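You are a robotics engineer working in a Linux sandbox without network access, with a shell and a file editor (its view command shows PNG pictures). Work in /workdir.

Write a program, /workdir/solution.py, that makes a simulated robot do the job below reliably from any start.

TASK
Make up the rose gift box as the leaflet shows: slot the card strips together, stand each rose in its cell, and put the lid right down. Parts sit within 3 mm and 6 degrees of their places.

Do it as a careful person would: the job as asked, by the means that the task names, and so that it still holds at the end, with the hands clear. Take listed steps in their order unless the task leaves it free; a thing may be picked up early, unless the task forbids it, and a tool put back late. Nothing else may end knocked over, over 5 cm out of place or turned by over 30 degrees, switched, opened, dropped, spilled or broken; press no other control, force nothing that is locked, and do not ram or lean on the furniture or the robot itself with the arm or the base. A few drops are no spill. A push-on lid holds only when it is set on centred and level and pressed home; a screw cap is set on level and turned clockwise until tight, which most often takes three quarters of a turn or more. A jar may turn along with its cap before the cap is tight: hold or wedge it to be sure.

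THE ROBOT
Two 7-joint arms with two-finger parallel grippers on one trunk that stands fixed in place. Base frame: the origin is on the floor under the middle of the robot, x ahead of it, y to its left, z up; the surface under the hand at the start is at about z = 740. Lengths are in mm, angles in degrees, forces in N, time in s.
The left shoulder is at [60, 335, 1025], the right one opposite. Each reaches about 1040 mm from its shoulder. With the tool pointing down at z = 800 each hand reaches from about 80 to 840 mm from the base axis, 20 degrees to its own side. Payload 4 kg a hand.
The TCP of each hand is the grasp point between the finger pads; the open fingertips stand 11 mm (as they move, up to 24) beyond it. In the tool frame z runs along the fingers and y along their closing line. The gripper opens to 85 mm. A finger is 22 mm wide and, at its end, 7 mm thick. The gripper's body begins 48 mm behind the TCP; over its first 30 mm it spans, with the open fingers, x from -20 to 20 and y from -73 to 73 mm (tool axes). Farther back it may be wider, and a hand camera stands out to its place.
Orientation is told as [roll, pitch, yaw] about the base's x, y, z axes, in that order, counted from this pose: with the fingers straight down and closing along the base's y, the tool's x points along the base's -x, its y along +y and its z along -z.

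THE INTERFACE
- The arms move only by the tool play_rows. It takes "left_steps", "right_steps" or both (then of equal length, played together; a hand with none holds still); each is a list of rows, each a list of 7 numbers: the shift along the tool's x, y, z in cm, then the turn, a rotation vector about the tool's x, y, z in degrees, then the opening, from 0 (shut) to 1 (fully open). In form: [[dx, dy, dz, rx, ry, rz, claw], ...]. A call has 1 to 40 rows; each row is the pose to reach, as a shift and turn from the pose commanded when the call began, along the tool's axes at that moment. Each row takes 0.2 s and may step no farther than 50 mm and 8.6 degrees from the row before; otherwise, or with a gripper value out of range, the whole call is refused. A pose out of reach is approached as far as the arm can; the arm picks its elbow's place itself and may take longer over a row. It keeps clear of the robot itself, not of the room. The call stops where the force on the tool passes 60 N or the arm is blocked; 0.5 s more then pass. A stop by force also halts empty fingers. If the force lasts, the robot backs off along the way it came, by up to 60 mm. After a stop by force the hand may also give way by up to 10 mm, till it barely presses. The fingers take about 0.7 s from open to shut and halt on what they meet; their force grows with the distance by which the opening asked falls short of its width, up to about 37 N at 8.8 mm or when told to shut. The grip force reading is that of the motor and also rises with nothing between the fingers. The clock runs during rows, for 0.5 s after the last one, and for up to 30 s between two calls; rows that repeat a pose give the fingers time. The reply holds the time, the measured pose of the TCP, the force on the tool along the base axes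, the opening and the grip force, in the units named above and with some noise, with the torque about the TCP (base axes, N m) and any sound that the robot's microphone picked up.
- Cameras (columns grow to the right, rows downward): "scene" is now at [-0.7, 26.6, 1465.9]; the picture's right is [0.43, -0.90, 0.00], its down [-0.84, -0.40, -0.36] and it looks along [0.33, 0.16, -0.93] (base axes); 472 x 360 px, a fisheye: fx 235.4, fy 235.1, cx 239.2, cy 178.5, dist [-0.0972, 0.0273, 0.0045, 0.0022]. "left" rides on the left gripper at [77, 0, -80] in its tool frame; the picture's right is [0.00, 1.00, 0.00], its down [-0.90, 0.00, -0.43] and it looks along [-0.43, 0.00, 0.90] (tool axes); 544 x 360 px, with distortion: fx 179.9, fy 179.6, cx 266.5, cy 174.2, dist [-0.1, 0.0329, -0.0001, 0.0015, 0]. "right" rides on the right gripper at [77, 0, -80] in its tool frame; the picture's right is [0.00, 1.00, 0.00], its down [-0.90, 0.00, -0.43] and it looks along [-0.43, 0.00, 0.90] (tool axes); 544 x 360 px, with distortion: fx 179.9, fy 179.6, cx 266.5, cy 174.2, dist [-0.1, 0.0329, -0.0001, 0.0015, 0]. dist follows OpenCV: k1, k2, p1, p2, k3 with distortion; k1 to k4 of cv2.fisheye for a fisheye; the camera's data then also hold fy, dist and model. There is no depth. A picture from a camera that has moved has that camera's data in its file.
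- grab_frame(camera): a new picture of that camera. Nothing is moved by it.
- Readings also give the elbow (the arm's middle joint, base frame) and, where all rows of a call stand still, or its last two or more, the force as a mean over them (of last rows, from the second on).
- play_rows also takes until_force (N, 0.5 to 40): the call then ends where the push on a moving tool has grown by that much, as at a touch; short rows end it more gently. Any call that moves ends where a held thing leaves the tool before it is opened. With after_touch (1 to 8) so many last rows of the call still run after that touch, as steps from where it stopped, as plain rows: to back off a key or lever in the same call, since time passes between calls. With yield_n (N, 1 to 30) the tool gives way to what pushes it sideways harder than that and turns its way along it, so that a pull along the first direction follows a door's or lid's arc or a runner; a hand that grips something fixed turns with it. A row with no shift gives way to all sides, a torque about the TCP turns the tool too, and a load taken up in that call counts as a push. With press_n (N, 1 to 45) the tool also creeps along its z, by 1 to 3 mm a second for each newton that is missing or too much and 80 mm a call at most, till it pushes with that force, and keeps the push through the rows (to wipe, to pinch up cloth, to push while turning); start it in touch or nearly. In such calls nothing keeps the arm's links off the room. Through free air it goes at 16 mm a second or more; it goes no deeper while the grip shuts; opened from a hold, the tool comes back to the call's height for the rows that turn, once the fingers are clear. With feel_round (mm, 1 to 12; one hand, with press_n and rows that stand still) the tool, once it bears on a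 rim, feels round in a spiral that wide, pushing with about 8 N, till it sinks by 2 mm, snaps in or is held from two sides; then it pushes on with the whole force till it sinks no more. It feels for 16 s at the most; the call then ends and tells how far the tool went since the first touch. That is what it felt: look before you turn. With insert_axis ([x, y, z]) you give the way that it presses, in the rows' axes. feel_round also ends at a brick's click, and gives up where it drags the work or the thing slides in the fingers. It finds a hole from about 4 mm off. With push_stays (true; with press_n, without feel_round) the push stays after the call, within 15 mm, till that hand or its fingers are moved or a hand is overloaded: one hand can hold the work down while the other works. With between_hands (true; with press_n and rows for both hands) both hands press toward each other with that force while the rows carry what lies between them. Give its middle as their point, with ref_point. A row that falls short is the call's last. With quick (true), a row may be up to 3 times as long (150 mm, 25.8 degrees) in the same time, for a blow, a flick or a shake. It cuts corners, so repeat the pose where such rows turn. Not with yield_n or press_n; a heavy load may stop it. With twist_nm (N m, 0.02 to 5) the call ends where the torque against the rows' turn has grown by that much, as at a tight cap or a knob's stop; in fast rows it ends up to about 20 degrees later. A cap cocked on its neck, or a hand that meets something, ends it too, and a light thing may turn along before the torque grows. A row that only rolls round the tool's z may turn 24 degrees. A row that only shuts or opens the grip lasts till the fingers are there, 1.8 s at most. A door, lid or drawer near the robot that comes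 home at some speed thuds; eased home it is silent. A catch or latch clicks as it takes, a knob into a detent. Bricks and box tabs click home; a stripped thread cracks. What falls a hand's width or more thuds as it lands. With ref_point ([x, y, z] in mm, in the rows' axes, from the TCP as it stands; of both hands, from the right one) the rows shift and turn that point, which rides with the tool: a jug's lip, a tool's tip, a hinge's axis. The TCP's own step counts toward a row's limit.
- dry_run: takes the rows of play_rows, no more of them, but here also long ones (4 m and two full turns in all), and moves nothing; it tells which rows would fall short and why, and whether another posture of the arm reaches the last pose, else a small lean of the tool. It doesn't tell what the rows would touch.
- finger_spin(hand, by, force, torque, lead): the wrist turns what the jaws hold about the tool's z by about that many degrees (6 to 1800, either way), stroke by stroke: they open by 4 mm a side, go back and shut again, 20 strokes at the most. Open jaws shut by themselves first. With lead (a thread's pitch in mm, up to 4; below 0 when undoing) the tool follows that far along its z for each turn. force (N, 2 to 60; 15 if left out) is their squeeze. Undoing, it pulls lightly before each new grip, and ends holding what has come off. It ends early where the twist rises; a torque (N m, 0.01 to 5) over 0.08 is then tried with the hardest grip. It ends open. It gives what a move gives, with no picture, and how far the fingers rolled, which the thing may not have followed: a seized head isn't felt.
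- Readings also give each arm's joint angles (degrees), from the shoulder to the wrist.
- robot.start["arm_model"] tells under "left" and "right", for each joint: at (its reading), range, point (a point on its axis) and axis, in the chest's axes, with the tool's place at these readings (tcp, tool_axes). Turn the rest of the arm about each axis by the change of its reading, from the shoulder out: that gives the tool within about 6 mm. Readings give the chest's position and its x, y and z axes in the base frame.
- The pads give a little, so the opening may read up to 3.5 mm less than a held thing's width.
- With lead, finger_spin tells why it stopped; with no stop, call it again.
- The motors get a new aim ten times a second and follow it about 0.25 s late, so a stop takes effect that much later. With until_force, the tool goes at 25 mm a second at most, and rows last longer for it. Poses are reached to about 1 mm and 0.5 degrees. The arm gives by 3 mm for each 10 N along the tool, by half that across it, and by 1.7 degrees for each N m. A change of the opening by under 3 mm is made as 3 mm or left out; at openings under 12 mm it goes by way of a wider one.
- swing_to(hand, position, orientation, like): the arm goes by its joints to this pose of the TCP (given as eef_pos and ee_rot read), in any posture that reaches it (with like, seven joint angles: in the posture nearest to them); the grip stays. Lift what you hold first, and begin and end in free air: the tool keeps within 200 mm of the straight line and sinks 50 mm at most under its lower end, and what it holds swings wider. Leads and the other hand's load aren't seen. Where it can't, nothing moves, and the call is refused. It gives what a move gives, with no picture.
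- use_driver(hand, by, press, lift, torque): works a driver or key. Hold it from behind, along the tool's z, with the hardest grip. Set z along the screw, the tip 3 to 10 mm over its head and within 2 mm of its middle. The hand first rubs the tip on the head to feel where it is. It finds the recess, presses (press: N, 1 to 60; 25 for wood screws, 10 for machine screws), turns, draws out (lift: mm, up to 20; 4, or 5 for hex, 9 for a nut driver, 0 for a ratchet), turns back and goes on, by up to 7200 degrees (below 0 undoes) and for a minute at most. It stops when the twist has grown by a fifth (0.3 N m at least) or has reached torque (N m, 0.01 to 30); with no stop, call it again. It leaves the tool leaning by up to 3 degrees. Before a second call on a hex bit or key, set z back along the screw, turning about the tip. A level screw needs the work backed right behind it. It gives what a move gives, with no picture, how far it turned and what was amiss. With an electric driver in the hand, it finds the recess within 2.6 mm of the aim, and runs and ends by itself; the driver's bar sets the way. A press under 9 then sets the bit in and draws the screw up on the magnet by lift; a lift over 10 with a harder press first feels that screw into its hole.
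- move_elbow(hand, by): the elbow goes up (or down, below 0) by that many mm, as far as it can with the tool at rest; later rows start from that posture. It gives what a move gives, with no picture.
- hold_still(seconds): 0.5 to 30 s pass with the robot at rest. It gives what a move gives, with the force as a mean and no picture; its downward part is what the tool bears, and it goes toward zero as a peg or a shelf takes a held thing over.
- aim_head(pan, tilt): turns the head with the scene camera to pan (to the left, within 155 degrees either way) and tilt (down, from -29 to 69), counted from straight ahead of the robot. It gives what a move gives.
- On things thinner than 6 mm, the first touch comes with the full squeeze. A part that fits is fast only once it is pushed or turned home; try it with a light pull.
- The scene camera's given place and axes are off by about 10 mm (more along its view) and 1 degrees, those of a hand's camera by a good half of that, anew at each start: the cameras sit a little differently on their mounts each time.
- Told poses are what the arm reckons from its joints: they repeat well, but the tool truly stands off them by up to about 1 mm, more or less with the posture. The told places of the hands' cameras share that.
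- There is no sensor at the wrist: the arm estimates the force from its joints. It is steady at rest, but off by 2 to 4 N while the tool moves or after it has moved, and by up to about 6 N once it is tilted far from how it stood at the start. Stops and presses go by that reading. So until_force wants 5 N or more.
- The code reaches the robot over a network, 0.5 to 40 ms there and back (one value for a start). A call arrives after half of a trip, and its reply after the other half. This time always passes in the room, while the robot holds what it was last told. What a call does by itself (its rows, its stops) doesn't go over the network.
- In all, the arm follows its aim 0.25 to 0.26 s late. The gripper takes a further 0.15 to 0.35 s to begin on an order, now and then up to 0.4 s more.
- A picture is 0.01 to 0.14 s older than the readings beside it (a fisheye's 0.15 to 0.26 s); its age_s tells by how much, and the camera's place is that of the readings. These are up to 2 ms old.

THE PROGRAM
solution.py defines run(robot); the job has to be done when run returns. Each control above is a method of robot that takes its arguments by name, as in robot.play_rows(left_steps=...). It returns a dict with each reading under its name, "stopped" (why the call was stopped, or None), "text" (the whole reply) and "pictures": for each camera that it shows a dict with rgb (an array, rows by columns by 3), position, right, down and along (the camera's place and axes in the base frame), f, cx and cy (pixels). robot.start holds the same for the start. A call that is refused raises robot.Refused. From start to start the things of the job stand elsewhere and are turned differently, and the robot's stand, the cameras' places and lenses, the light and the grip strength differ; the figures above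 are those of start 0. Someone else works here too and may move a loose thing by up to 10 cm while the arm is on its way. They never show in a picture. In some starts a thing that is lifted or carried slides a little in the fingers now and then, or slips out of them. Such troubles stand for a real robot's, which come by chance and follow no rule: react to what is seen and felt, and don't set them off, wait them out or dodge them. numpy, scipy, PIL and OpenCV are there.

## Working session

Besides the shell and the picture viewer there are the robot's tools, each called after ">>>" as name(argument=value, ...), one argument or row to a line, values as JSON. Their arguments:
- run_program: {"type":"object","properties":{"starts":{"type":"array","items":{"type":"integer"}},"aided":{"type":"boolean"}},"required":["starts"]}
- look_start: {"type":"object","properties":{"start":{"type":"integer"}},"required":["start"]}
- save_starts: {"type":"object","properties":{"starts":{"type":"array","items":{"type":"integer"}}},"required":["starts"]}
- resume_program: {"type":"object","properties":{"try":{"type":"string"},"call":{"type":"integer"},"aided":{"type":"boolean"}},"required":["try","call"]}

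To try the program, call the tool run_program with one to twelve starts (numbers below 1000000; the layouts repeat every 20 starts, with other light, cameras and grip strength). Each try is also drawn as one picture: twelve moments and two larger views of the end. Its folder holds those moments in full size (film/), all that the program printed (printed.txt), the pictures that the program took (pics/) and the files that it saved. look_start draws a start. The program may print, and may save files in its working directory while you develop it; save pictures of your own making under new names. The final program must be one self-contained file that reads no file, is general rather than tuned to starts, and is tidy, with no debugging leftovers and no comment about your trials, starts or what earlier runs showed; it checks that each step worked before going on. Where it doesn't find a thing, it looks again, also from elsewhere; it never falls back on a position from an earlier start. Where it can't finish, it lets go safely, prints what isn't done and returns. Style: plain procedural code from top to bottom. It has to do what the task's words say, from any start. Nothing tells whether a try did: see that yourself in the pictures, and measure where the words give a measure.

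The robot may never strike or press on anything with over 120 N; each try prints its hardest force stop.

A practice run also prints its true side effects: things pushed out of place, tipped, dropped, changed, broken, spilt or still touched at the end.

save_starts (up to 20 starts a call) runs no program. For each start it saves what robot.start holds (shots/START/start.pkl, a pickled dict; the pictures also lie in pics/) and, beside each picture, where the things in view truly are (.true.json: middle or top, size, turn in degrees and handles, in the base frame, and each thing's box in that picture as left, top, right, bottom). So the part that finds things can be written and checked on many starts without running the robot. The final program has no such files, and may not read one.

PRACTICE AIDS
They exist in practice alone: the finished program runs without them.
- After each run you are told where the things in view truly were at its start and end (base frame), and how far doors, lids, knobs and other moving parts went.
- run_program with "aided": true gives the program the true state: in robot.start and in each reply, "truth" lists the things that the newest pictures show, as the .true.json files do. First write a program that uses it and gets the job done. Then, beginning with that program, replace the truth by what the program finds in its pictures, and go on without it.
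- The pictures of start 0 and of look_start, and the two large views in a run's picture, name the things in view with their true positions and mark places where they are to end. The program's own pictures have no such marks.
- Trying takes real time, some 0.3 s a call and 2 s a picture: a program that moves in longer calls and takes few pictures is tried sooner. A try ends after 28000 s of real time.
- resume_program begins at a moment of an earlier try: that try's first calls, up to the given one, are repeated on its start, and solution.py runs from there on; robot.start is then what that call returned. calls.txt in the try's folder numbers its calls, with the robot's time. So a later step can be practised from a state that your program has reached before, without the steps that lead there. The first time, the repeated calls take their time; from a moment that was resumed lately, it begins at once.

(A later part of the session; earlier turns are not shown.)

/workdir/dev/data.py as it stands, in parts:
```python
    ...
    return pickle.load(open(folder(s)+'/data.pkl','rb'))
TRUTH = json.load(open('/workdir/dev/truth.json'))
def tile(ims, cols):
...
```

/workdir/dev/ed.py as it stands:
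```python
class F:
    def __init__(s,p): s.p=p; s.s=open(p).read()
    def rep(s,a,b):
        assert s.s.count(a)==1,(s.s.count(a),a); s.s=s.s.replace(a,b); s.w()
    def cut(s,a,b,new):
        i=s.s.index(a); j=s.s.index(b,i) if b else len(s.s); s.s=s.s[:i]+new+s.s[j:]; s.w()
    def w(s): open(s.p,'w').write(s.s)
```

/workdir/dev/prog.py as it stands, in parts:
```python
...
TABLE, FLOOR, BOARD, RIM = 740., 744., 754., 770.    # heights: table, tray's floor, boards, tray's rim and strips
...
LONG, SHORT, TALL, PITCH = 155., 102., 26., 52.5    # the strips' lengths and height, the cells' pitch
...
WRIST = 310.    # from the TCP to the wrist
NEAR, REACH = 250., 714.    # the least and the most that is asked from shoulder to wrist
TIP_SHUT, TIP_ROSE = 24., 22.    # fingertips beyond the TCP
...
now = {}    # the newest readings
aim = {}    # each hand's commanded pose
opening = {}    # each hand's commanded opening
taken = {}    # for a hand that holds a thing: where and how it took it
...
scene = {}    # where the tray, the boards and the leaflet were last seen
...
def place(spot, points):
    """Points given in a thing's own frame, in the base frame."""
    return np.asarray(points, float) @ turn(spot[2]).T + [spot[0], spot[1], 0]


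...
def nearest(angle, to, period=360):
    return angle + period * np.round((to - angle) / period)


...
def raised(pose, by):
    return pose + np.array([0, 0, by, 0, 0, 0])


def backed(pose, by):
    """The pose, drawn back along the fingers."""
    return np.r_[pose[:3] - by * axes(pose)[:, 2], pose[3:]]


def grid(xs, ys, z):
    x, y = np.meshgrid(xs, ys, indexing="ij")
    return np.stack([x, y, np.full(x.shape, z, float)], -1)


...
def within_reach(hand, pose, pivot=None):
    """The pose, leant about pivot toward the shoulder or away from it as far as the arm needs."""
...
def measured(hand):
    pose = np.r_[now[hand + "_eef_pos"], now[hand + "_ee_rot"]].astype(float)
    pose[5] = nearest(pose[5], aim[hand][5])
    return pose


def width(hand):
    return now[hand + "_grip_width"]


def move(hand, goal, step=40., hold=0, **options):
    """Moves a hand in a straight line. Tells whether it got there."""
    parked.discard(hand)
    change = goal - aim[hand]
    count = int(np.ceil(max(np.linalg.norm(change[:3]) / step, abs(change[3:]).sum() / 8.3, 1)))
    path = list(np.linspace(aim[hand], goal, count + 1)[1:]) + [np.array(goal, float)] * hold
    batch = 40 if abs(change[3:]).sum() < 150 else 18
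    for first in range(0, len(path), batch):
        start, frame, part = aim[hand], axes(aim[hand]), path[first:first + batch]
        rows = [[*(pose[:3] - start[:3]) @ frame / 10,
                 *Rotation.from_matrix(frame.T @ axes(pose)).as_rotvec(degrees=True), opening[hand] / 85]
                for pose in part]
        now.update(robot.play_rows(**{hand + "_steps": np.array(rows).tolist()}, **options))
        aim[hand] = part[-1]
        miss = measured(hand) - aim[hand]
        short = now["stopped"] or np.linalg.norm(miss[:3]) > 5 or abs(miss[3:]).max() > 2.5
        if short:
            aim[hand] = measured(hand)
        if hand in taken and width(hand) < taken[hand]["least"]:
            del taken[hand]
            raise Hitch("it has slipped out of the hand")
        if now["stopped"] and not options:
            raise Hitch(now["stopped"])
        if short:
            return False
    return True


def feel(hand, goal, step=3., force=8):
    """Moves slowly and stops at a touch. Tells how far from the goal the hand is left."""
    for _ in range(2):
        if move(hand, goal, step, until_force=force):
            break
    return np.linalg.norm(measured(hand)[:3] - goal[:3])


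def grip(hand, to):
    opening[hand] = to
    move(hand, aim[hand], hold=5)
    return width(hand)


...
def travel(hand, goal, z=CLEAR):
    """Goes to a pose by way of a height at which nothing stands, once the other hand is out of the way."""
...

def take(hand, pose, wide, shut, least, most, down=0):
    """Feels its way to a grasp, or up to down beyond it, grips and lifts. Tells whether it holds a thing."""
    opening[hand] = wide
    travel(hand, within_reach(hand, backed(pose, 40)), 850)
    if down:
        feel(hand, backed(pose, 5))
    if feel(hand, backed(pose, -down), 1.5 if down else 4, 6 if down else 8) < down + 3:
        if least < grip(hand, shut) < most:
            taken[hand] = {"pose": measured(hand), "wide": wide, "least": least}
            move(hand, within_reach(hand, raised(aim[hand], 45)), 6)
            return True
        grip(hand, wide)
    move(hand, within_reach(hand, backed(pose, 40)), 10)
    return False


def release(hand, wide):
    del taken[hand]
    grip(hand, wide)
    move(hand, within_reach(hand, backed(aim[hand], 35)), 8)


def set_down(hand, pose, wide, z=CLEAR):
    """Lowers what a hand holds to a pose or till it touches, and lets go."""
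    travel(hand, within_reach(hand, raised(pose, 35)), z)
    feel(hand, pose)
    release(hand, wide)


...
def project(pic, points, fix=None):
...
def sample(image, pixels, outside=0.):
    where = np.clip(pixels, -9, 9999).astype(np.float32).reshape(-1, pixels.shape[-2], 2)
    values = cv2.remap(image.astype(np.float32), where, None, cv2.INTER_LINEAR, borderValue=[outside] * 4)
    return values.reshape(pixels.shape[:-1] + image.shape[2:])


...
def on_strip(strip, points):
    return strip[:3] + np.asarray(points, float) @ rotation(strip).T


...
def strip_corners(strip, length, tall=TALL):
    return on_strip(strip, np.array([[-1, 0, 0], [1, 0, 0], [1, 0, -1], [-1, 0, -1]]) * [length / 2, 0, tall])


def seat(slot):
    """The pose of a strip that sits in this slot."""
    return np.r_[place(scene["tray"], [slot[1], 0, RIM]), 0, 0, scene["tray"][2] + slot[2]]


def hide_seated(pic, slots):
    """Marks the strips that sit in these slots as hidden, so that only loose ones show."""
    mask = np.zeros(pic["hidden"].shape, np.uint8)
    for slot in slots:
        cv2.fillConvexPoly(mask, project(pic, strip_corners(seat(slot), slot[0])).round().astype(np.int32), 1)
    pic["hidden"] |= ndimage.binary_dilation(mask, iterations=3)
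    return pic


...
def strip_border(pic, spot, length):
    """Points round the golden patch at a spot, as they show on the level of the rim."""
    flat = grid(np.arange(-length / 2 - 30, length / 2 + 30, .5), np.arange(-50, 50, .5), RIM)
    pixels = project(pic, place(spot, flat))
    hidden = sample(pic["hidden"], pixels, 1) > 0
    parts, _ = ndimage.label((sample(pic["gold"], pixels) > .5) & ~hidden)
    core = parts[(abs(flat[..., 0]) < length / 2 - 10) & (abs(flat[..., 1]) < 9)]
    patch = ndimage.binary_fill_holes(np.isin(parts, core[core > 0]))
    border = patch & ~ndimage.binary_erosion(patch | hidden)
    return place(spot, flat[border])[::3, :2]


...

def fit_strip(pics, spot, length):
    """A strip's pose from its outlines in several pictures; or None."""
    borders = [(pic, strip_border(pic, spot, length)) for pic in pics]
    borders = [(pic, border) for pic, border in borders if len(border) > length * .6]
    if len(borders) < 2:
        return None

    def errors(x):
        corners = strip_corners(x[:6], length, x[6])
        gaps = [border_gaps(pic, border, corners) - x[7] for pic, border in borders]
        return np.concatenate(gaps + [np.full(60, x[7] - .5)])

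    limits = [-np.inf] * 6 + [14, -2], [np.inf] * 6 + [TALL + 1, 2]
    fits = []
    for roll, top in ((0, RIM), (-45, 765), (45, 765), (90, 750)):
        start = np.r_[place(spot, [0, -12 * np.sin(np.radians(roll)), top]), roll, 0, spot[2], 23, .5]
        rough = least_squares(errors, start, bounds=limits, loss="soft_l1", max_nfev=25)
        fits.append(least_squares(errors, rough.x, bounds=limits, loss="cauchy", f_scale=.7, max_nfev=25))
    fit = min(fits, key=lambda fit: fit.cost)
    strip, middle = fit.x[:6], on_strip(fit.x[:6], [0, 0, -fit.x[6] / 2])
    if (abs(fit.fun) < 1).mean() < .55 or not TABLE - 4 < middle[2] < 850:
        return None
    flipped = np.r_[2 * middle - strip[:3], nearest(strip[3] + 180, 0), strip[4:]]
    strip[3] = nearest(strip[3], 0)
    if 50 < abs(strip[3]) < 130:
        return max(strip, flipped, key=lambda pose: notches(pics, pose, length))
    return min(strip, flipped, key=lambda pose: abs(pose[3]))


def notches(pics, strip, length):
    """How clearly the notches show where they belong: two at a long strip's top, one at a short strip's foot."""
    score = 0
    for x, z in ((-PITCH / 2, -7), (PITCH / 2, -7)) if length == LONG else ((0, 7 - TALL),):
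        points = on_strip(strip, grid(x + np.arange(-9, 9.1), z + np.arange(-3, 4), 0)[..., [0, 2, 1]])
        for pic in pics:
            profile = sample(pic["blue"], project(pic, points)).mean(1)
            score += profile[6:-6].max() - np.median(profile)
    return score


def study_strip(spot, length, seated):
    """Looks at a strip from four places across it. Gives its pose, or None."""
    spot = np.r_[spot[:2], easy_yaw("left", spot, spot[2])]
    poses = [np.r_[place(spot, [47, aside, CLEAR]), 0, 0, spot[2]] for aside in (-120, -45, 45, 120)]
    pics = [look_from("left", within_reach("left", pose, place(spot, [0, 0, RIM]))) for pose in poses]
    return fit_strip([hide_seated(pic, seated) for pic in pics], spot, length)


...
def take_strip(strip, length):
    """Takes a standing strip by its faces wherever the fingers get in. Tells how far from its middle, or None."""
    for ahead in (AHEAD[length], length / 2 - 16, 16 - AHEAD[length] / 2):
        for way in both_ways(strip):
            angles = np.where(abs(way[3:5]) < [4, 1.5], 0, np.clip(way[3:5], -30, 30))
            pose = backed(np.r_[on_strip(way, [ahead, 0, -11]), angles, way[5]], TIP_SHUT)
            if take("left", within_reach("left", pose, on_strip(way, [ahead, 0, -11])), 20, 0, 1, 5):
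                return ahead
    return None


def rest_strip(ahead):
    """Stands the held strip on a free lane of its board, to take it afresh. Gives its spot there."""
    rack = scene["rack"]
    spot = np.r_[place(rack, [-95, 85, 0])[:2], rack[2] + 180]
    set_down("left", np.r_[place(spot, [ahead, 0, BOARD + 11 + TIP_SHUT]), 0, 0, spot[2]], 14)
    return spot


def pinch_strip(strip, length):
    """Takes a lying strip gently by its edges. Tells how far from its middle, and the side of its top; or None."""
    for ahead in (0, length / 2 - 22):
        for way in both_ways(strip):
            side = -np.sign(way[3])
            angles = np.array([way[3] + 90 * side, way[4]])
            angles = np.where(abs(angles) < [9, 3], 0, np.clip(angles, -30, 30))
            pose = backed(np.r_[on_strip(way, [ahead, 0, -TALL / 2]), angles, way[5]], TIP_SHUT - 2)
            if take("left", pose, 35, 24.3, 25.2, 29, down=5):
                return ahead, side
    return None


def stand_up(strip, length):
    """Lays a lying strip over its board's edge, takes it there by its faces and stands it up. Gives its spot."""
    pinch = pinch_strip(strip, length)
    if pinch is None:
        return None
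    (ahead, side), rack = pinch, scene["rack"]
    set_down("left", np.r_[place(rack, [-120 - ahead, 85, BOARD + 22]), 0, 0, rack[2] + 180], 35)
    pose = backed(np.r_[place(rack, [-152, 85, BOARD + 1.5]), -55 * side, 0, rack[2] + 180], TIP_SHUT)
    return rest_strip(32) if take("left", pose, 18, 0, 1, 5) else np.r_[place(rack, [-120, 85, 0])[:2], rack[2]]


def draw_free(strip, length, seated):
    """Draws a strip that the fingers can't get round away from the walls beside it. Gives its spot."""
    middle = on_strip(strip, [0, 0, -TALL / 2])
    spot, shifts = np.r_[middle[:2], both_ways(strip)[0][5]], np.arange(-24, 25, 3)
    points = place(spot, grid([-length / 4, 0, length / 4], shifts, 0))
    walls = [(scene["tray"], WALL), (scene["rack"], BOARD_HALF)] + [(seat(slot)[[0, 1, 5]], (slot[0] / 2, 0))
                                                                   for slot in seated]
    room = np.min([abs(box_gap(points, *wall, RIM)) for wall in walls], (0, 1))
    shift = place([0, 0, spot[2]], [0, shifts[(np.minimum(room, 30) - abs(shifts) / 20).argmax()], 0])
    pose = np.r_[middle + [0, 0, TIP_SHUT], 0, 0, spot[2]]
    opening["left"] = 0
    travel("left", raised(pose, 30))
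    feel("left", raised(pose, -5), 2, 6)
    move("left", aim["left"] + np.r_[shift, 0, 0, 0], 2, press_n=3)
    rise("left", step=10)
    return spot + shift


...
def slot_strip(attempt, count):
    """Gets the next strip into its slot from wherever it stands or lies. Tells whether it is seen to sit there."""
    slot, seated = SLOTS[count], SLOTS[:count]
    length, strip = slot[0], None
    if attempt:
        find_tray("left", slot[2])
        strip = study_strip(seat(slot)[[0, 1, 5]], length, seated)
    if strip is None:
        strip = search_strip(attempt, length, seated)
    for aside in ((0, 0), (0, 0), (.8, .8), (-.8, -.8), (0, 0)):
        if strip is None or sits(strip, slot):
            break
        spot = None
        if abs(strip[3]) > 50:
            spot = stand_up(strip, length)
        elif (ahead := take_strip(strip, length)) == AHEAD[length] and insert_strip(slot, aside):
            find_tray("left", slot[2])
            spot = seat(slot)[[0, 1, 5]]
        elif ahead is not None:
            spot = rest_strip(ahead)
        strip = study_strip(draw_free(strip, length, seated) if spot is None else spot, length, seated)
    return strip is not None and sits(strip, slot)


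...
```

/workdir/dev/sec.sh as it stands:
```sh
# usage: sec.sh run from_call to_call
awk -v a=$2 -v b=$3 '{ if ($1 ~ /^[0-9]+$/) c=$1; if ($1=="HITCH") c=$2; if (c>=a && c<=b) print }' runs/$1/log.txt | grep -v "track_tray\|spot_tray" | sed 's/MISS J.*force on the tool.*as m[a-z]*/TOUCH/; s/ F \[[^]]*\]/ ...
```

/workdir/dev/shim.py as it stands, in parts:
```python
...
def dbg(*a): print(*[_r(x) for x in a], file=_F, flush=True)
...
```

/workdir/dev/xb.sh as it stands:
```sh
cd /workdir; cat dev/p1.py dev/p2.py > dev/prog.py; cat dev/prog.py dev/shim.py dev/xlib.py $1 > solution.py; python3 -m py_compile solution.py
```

View /tmp/a.png

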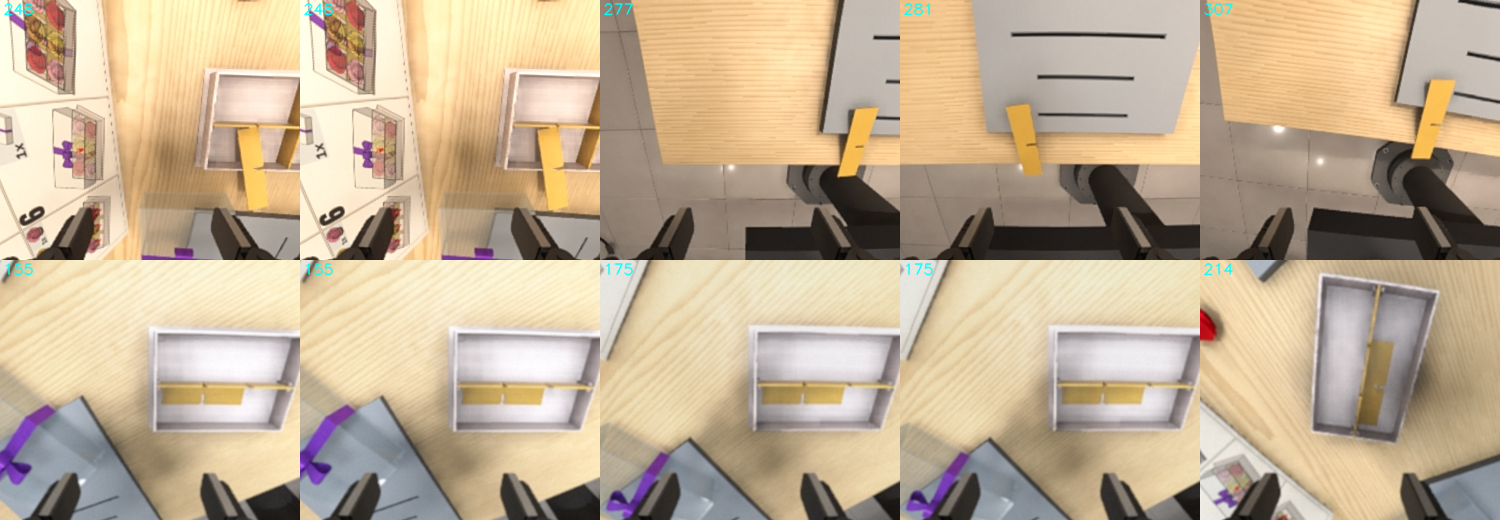

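```bash
cd /workdir && grep -n "draw_free" runs/018_start1/log.txt | head -5; for n in $(grep -n "draw_free" runs/018_start1/log.txt | sed -n '4p;5p' | cut -d: -f1); do sed -n "$((n-34)),$((n))p" runs/018_start1/log.txt | sed 's/MISS J.*force on the tool.*as m[a-z]*/TOUCH/; s/^ *//; s/, /,/g' | cut -c1-150 | tail -$([ $n -lt 600 ] && echo 18 || echo 8); done
```

```text
325:   draw_free -> [682.1, 101.8, 52.3]
373:   draw_free -> [681.7, 102.1, 52.5]
424:   draw_free -> [682.4, 103.8, 53.2]
513:   draw_free -> [676.8, 107.8, 53.0]
564:   draw_free -> [676.5, 108.2, 52.8]
422 l [699.1,127.3,850.0,0.0,0.0,53.0] e [-1.2,-0.6,-1.5,0.4,-0.1,-0.1] F [1.2,-0.9,0.2] w 35.6 
424 l [664.1,81.1,850.0,0.0,0.0,233.0] e [-1.1,-0.7,-2.1,-0.7,0.3,0.0] F [1.8,-0.7,-0.5] w 35.6 
425 l [664.1,81.1,809.2,0.0,0.0,233.0] e [-1.5,0.3,-2.0,-0.8,0.3,-0.1] F [1.4,-0.5,0.8] w 35.6 
426 l [664.1,81.1,774.2,0.0,0.0,233.0] e [-0.7,-0.1,18.5,-0.2,0.3,-0.2] F [-0.8,-1.2,3.1] w 35.6 TOUCH
427 l [664.1,81.1,774.2,0.0,0.0,233.0] e [-0.0,-0.4,18.2,0.3,0.0,-0.2] F [-0.4,-0.4,3.1] w 35.6 TOUCH
428 l [664.1,81.1,764.2,0.0,0.0,233.0] e [0.1,-0.6,28.1,0.1,-0.1,0.2] F [-0.4,-1.4,4.4] w 36.0 TOUCH H:gift tra[11,19,37] y180 t0
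429 l [664.1,81.1,764.2,0.0,0.0,233.0] e [-0.4,-0.2,28.2,0.1,0.0,0.2] F [0.3,-1.3,4.2] w 35.6 TOUCH
430 l [664.1,81.1,809.2,0.0,0.0,233.0] e [-0.8,0.5,-1.2,-0.6,0.1,0.2] F [0.3,-1.1,1.0] w 35.6 
pinch_strip -> None
stand_up -> None
431 l [664.1,81.1,880.0,0.0,0.0,233.0] e [-0.0,0.5,-1.2,-0.6,0.1,-0.3] F [0.5,-1.8,1.6] w 0.0 
433 l [681.6,104.2,880.0,0.0,0.0,53.0] e [-0.7,-0.2,-1.9,0.8,-0.1,-0.1] F [0.9,-2.1,1.9] w 0.0 
434 l [681.6,104.2,800.5,0.0,0.0,53.0] e [-0.7,0.8,-0.7,0.7,-0.1,0.0] F [0.1,-1.9,1.2] w 0.0 
435 l [681.6,104.2,765.5,0.0,0.0,53.0] e [-0.9,0.7,4.8,0.7,-0.1,0.0] F [0.2,-0.9,1.4] w 0.0 TOUCH
436 l [681.6,104.2,765.5,0.0,0.0,53.0] e [-0.4,0.3,4.8,0.0,0.0,0.0] F [0.1,-0.5,2.0] w 0.0 TOUCH
437 l [676.4,108.1,770.3,0.0,0.0,53.0] e [0.1,-0.2,-0.2,-0.2,-0.1,0.0] F [1.6,-2.5,2.6] w 0.0 
438 l [676.4,108.1,880.0,0.0,0.0,53.0] e [-0.4,0.3,-1.6,-0.1,-0.1,0.0] F [1.6,-1.4,0.8] w 0.0 
draw_free -> [676.8,107.8,53.0]
472 l [698.8,127.7,850.0,0.0,0.0,52.8] e [-0.6,0.1,-1.2,0.2,-0.1,0.2] F [-0.3,-0.8,0.5] w 35.2 
474 l [663.8,81.5,850.0,0.0,0.0,232.8] e [-0.7,0.4,-0.5,-0.2,0.1,-0.0] F [0.8,-1.3,0.2] w 35.2 
475 l [663.8,81.5,808.4,0.0,0.0,232.8] e [-1.0,0.7,-1.9,-0.3,0.0,-0.2] F [2.3,-0.6,-0.5] w 35.2 
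476 l [663.8,81.5,773.4,0.0,0.0,232.8] e [-0.3,0.4,19.1,-0.1,0.1,-0.2] F [0.4,-0.6,3.7] w 35.2 TOUCH
477 l [663.8,81.5,773.4,0.0,0.0,232.8] e [1.1,-1.1,18.4,0.6,0.2,-0.2] F [0.7,-0.3,4.9] w 35.6 TOUCH
478 l [663.8,81.5,763.4,0.0,0.0,232.8] e [2.2,-1.7,27.8,0.7,0.3,-0.2] F [1.3,-0.1,5.8] w 36.0 TOUCH H:gift tra[10,19,36] y180 t0
479 l [663.8,81.5,763.4,0.0,0.0,232.8] e [2.1,-1.5,27.9,0.6,0.1,-0.2] F [1.9,-0.1,4.8] w 36.0 TOUCH H:gift tra[10,20,37] y180 t0
480 l [663.8,81.5,808.4,0.0,0.0,232.8] e [-0.7,0.9,-1.6,-0.2,-0.2,0.3] F [1.2,-1.2,2.4] w 35.2 
pinch_strip -> None
stand_up -> None
481 l [663.8,81.5,880.0,0.0,0.0,232.8] e [-0.3,0.6,-1.2,-0.5,0.2,0.3] F [0.2,-2.0,-1.0] w 0.0 
483 l [681.3,104.6,880.0,0.0,0.0,52.8] e [-0.3,-0.3,-1.4,0.5,0.2,0.1] F [-0.7,-0.9,1.2] w 0.0 
484 l [681.3,104.6,799.9,0.0,0.0,52.8] e [-0.7,0.9,-2.4,0.5,0.2,0.3] F [0.1,-1.0,1.7] w 0.0 
485 l [681.3,104.6,764.9,0.0,0.0,52.8] e [-0.5,0.5,5.6,0.5,0.2,0.3] F [2.7,-0.3,3.0] w 0.0 TOUCH
486 l [681.3,104.6,764.9,0.0,0.0,52.8] e [-0.2,0.2,5.5,0.0,-0.1,-0.2] F [1.7,-1.1,2.9] w 0.0 TOUCH
487 l [676.3,108.4,770.4,0.0,-0.1,52.6] e [-0.0,-0.2,-0.2,-0.1,0.0,0.0] F [2.3,-1.3,3.2] w 0.0 
488 l [676.3,108.4,880.0,0.0,-0.1,52.6] e [-0.7,-0.2,-0.5,-0.1,-0.1,-0.1] F [1.6,0.5,-0.2] w 0.0 
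draw_free -> [676.5,108.2,52.8]
```

```bash
cd /workdir && python3 - <<'E'
import sys; sys.path.insert(0,'/workdir/dev')
from ed import F
f=F('dev/p1.py')
f.rep("NEAR, REACH = 250., 714.","NEAR, REACH = 242., 714.")
f.rep('''        if now["stopped"] and not options:''','''        if now["stopped"] and change.any() and not options:''')
f.cut('def take(hand','def release(','''def take(hand, pose, wide, shut, least, most, down=0):
    """Feels its way to a grasp, or up to down beyond it, grips and lifts. Tells whether it holds a thing."""
    pose = within_reach(hand, pose, backed(pose, -TIP_ROSE)[:3])
    opening[hand] = wide
    travel(hand, within_reach(hand, backed(pose, 40)), 850)
    there = feel(hand, backed(pose, down), 4) < 3
    if there and (not down or feel(hand, backed(pose, -down), 1.5, 6) < down + 3):
        if least < grip(hand, shut) < most:
            taken[hand] = {"pose": measured(hand), "wide": wide, "least": least}
            move(hand, within_reach(hand, raised(aim[hand], 45)), 6)
            return True
        grip(hand, wide)
    move(hand, within_reach(hand, backed(pose, 40)), 10)
    return False


''')
f.rep('''    travel(hand, within_reach(hand, raised(pose, 35)), z)
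    feel(hand, pose)
''','''    pose = within_reach(hand, pose, backed(pose, -TIP_ROSE)[:3])
    travel(hand, within_reach(hand, raised(pose, 35)), z)
    feel(hand, pose)
''')
f.rep('''        cv2.fillConvexPoly(mask, project(pic, strip_corners(seat(slot), slot[0])).round().astype(np.int32), 1)''','''        pixels = np.clip(project(pic, strip_corners(seat(slot), slot[0])), -2000, 2000)
        cv2.fillConvexPoly(mask, pixels.round().astype(np.int32), 1)''')
f.rep("np.arange(-length / 2 - 30, length / 2 + 30, .5)","np.arange(-length / 2 - 45, length / 2 + 45, .5)")
f.rep('''        return np.concatenate(gaps + [np.full(60, x[7] - .5)])
''','''        sunk = (TALL - x[6]) * np.sin(np.radians(x[3]))    # only an upright strip stands in a groove
        return np.concatenate(gaps + [np.full(60, x[7] - .5), np.full(60, sunk / 3)])
''')
f.rep('''    if (abs(fit.fun) < 1).mean() < .55 or not TABLE - 4 < middle[2] < 850:
        return None
''','''    turned = abs(nearest(strip[5] - spot[2], 0, 180))
    if (abs(fit.fun) < 1).mean() < .55 or turned > 30 or middle[2] < TABLE - 4 or not ends_show(pics, strip, length):
        return None
''')
f.rep('''def fit_strip(''','''def ends_show(pics, strip, length):
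    """Whether the gold reaches to both ends of a strip at this pose, and no farther."""
    def ends(name, beyond):
        points = on_strip(strip, [[[way * (length / 2 + beyond), 0, -z] for z in (6, 8, 10)] for way in (-1, 1)])
        return np.array([sample(pic[name], project(pic, points)).mean(1) for pic in pics])

    inside, outside = ends("gold", -6) + ends("hidden", -6), ends("gold", 8) - ends("hidden", 8)
    return (inside > .5).sum(0).min() >= 2 and (outside > .5).sum(0).max() < 2


def notches(pics, strip, length):
    """How clearly the notches show where they belong: two at a long strip's top, one at a short strip's foot."""
    score = 0
    for x, z in ((-PITCH / 2, -7), (PITCH / 2, -7)) if length == LONG else ((0, 7 - TALL),):
        points = on_strip(strip, grid(x + np.arange(-9, 9.1), z + np.arange(-3, 4), 0)[..., [0, 2, 1]])
        for pic in pics:
            profile = sample(pic["blue"], project(pic, points)).mean(1)
            score += profile[6:-6].max() - np.median(profile)
    return score


def fit_strip(''')
i=f.s.rindex('def notches('); j=f.s.index('def study_strip('); f.s=f.s[:i]+f.s[j:]; f.w()
f.rep('''            if take("left", within_reach("left", pose, on_strip(way, [ahead, 0, -11])), 20, 0, 1, 5):''','''            if take("left", pose, 20, 0, 1, 3.6):''')
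f.cut('def rest_strip(','def pinch_strip(','''def rest_strip(length, ahead):
    """Stands the held strip on a free lane of its board, to take it afresh. Gives its spot there."""
    rack = scene["rack"]
    spot = np.r_[place(rack, [-20 - length / 2, 85, 0])[:2], rack[2] + 180]
    set_down("left", np.r_[place(spot, [ahead, 0, BOARD + 11 + TIP_SHUT]), 0, 0, spot[2]], 14)
    return spot


''')
f.rep('''35, 24.3, 25.2, 29, down=5)''','''34, 24.3, 25.2, 27.2, down=5)''')
f.cut('''    set_down("left", np.r_[place(rack, [-120 - ahead''','def draw_free','''    spot = np.r_[place(rack, [-113, 85, 0])[:2], rack[2] + 180]
    set_down("left", np.r_[place(spot, [ahead, 0, BOARD + 22]), 0, 0, spot[2]], 34)
    pose = backed(np.r_[place(spot, [37, 0, BOARD + 1.5]), -55 * side, 0, spot[2]], TIP_SHUT)
    return rest_strip(length, 37) if take("left", pose, 18, 0, 1, 3.6) else spot


''')
f.rep("spot = rest_strip(ahead)","spot = rest_strip(length, ahead)")
f.rep('2, press_n=3)','2, press_n=7)')
E
cat > dev/inj.py <<'E'
# mid-motion drops of whatever is held, made by opening the fingers
_RNG = [None]; _INJ = {'left': 0}
class _Dropper:
    def __init__(s, r): s.r = r; s.start = r.start; s.Refused = r.Refused; s.armed = {}; s.count = {}; s.was = False
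    def __getattr__(s, n): return getattr(s.r, n)
    def play_rows(s, **k):
        g = _RNG[0]; key = [x for x in k if x.endswith('_steps')][0]; hand = key[:-6]; rows = k[key]
        if hand in taken and len(k) == 1:
            kind = {0: 'strip', 1: 'lid'}.get(int(taken[hand]['least'] > 5) + int(taken[hand]['least'] > 20), 'rose' if taken[hand]['least'] > 30 else None)
            if kind and s.count.get(kind, 0) < DROPS.get(kind, 0) and g.random() < len(rows) / RATE and len(rows) > 3:
                s.count[kind] = s.count.get(kind, 0) + 1
                at = int(g.integers(0, len(rows) - 2)); new = [list(x) for x in rows[:at + 4]]
                for x in new[at:]: x[6] = min(1, (width(hand) + 12) / 85)
                rep = s.r.play_rows(**{key: new}); p = np.round(rep[hand + '_eef_pos'])
                rep = s.r.play_rows(**{key: [[0, 0, -4, 0, 0, 0, new[-1][6]]] * 2 + [[0, 0, -4, 0, 0, 0, rows[0][6]]] * 4})
                print('DROP', kind, p.astype(int).tolist()); dbg('DROP', kind, p)
                rep['stopped'] = 'dropped'; return rep
        return s.r.play_rows(**k)
_run1 = run
def run(r):
    _RNG[0] = np.random.default_rng(int(abs(r.start['left_eef_pos'][0]) * 10) + SEED)
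    _run1(_Dropper(r))
E
cat > dev/ib.sh <<'E'
cd /workdir; cat dev/p1.py dev/p2.py > dev/prog.py; (cat dev/prog.py dev/shim.py dev/inj.py; echo "$1") > solution.py; python3 -m py_compile solution.py
E
sh dev/ib.sh "DROPS={'strip':3}; RATE=40; SEED=1"; python3 dev/s1.py | sed 's/spot.*\] err/err/' | cut -c1-110
```

```text
start1 8 [566.0, 391.0, 757.0] -94.0 0 err [ 2.1  0.  -0.7] [1.2 0. ] -0.2 0.5s
start1 16 [649.0, 118.0, 771.0] -119.0 10 err [-0.1 -1.   0.4] [ 1.6 10.3] -0.1 0.7s
start1 24 [649.0, 118.0, 771.0] -119.0 10 err [ 0.1 -1.   0.6] [ 1.3 10.3] -0.2 0.7s
start1 32 [487.0, 396.0, 757.0] -94.0 0 err [ 0.4 -1.2 -0.5] [0.8 0.3] -0.2 0.5s
start1 40 [622.0, 61.0, 755.0] -42.0 87 err [-1.6 -0.4  0.7] [90.6 10.8] -0.5 0.7s
start1 56 [517.0, 219.0, 741.0] 20.0 90 err [-0.6 -0.1  1.2] [93.9  0.2] -0.4 0.4s
start2 8 [478.0, 252.0, 757.0] -90.0 0 err [ 0.7  0.6 -1.6] [1.  0.4] -0.2 0.7s
start2 16 [580.0, 4.0, 771.0] -176.0 10 err [-1.   1.1 -0.5] [ 1.1 10.2] 0.5 0.6s
start2 32 [397.0, 252.0, 757.0] -90.0 0 err [ 0.2  1.4 -1.3] [0.8 0.4] -0.1 0.4s
start2 40 [519.0, -3.0, 755.0] -102.0 82 err [-0.1  0.6 -0.8] [85.9  9.2] -0.6 0.5s
start2 48 [515.0, -4.0, 755.0] -103.0 82 err [-0.8  0.5 -0.4] [85.2  9.4] 0.1 0.5s
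start2 56 [422.0, 116.0, 741.0] -174.0 90 err [-0.2  0.9  0.3] [84.6 -0.1] -0.3 0.3s
start5 8 [375.0, 234.0, 757.0] -82.0 0 err [-1.5 -1.3 -0.6] [0.6 0.4] 0.3 0.6s
start5 16 [493.0, -53.0, 771.0] -179.0 10 err [ 0.5  0.3 -0.2] [ 0.6 10.4] -0.1 0.5s
start5 24 [493.0, -53.0, 771.0] -179.0 10 err [ 0.7  0.3 -0.2] [ 0.6 10.3] -0.0 0.6s
start5 32 [295.0, 222.0, 757.0] -82.0 0 err [-1.2 -0.4 -0.4] [0.5 0.5] 0.2 0.6s
```

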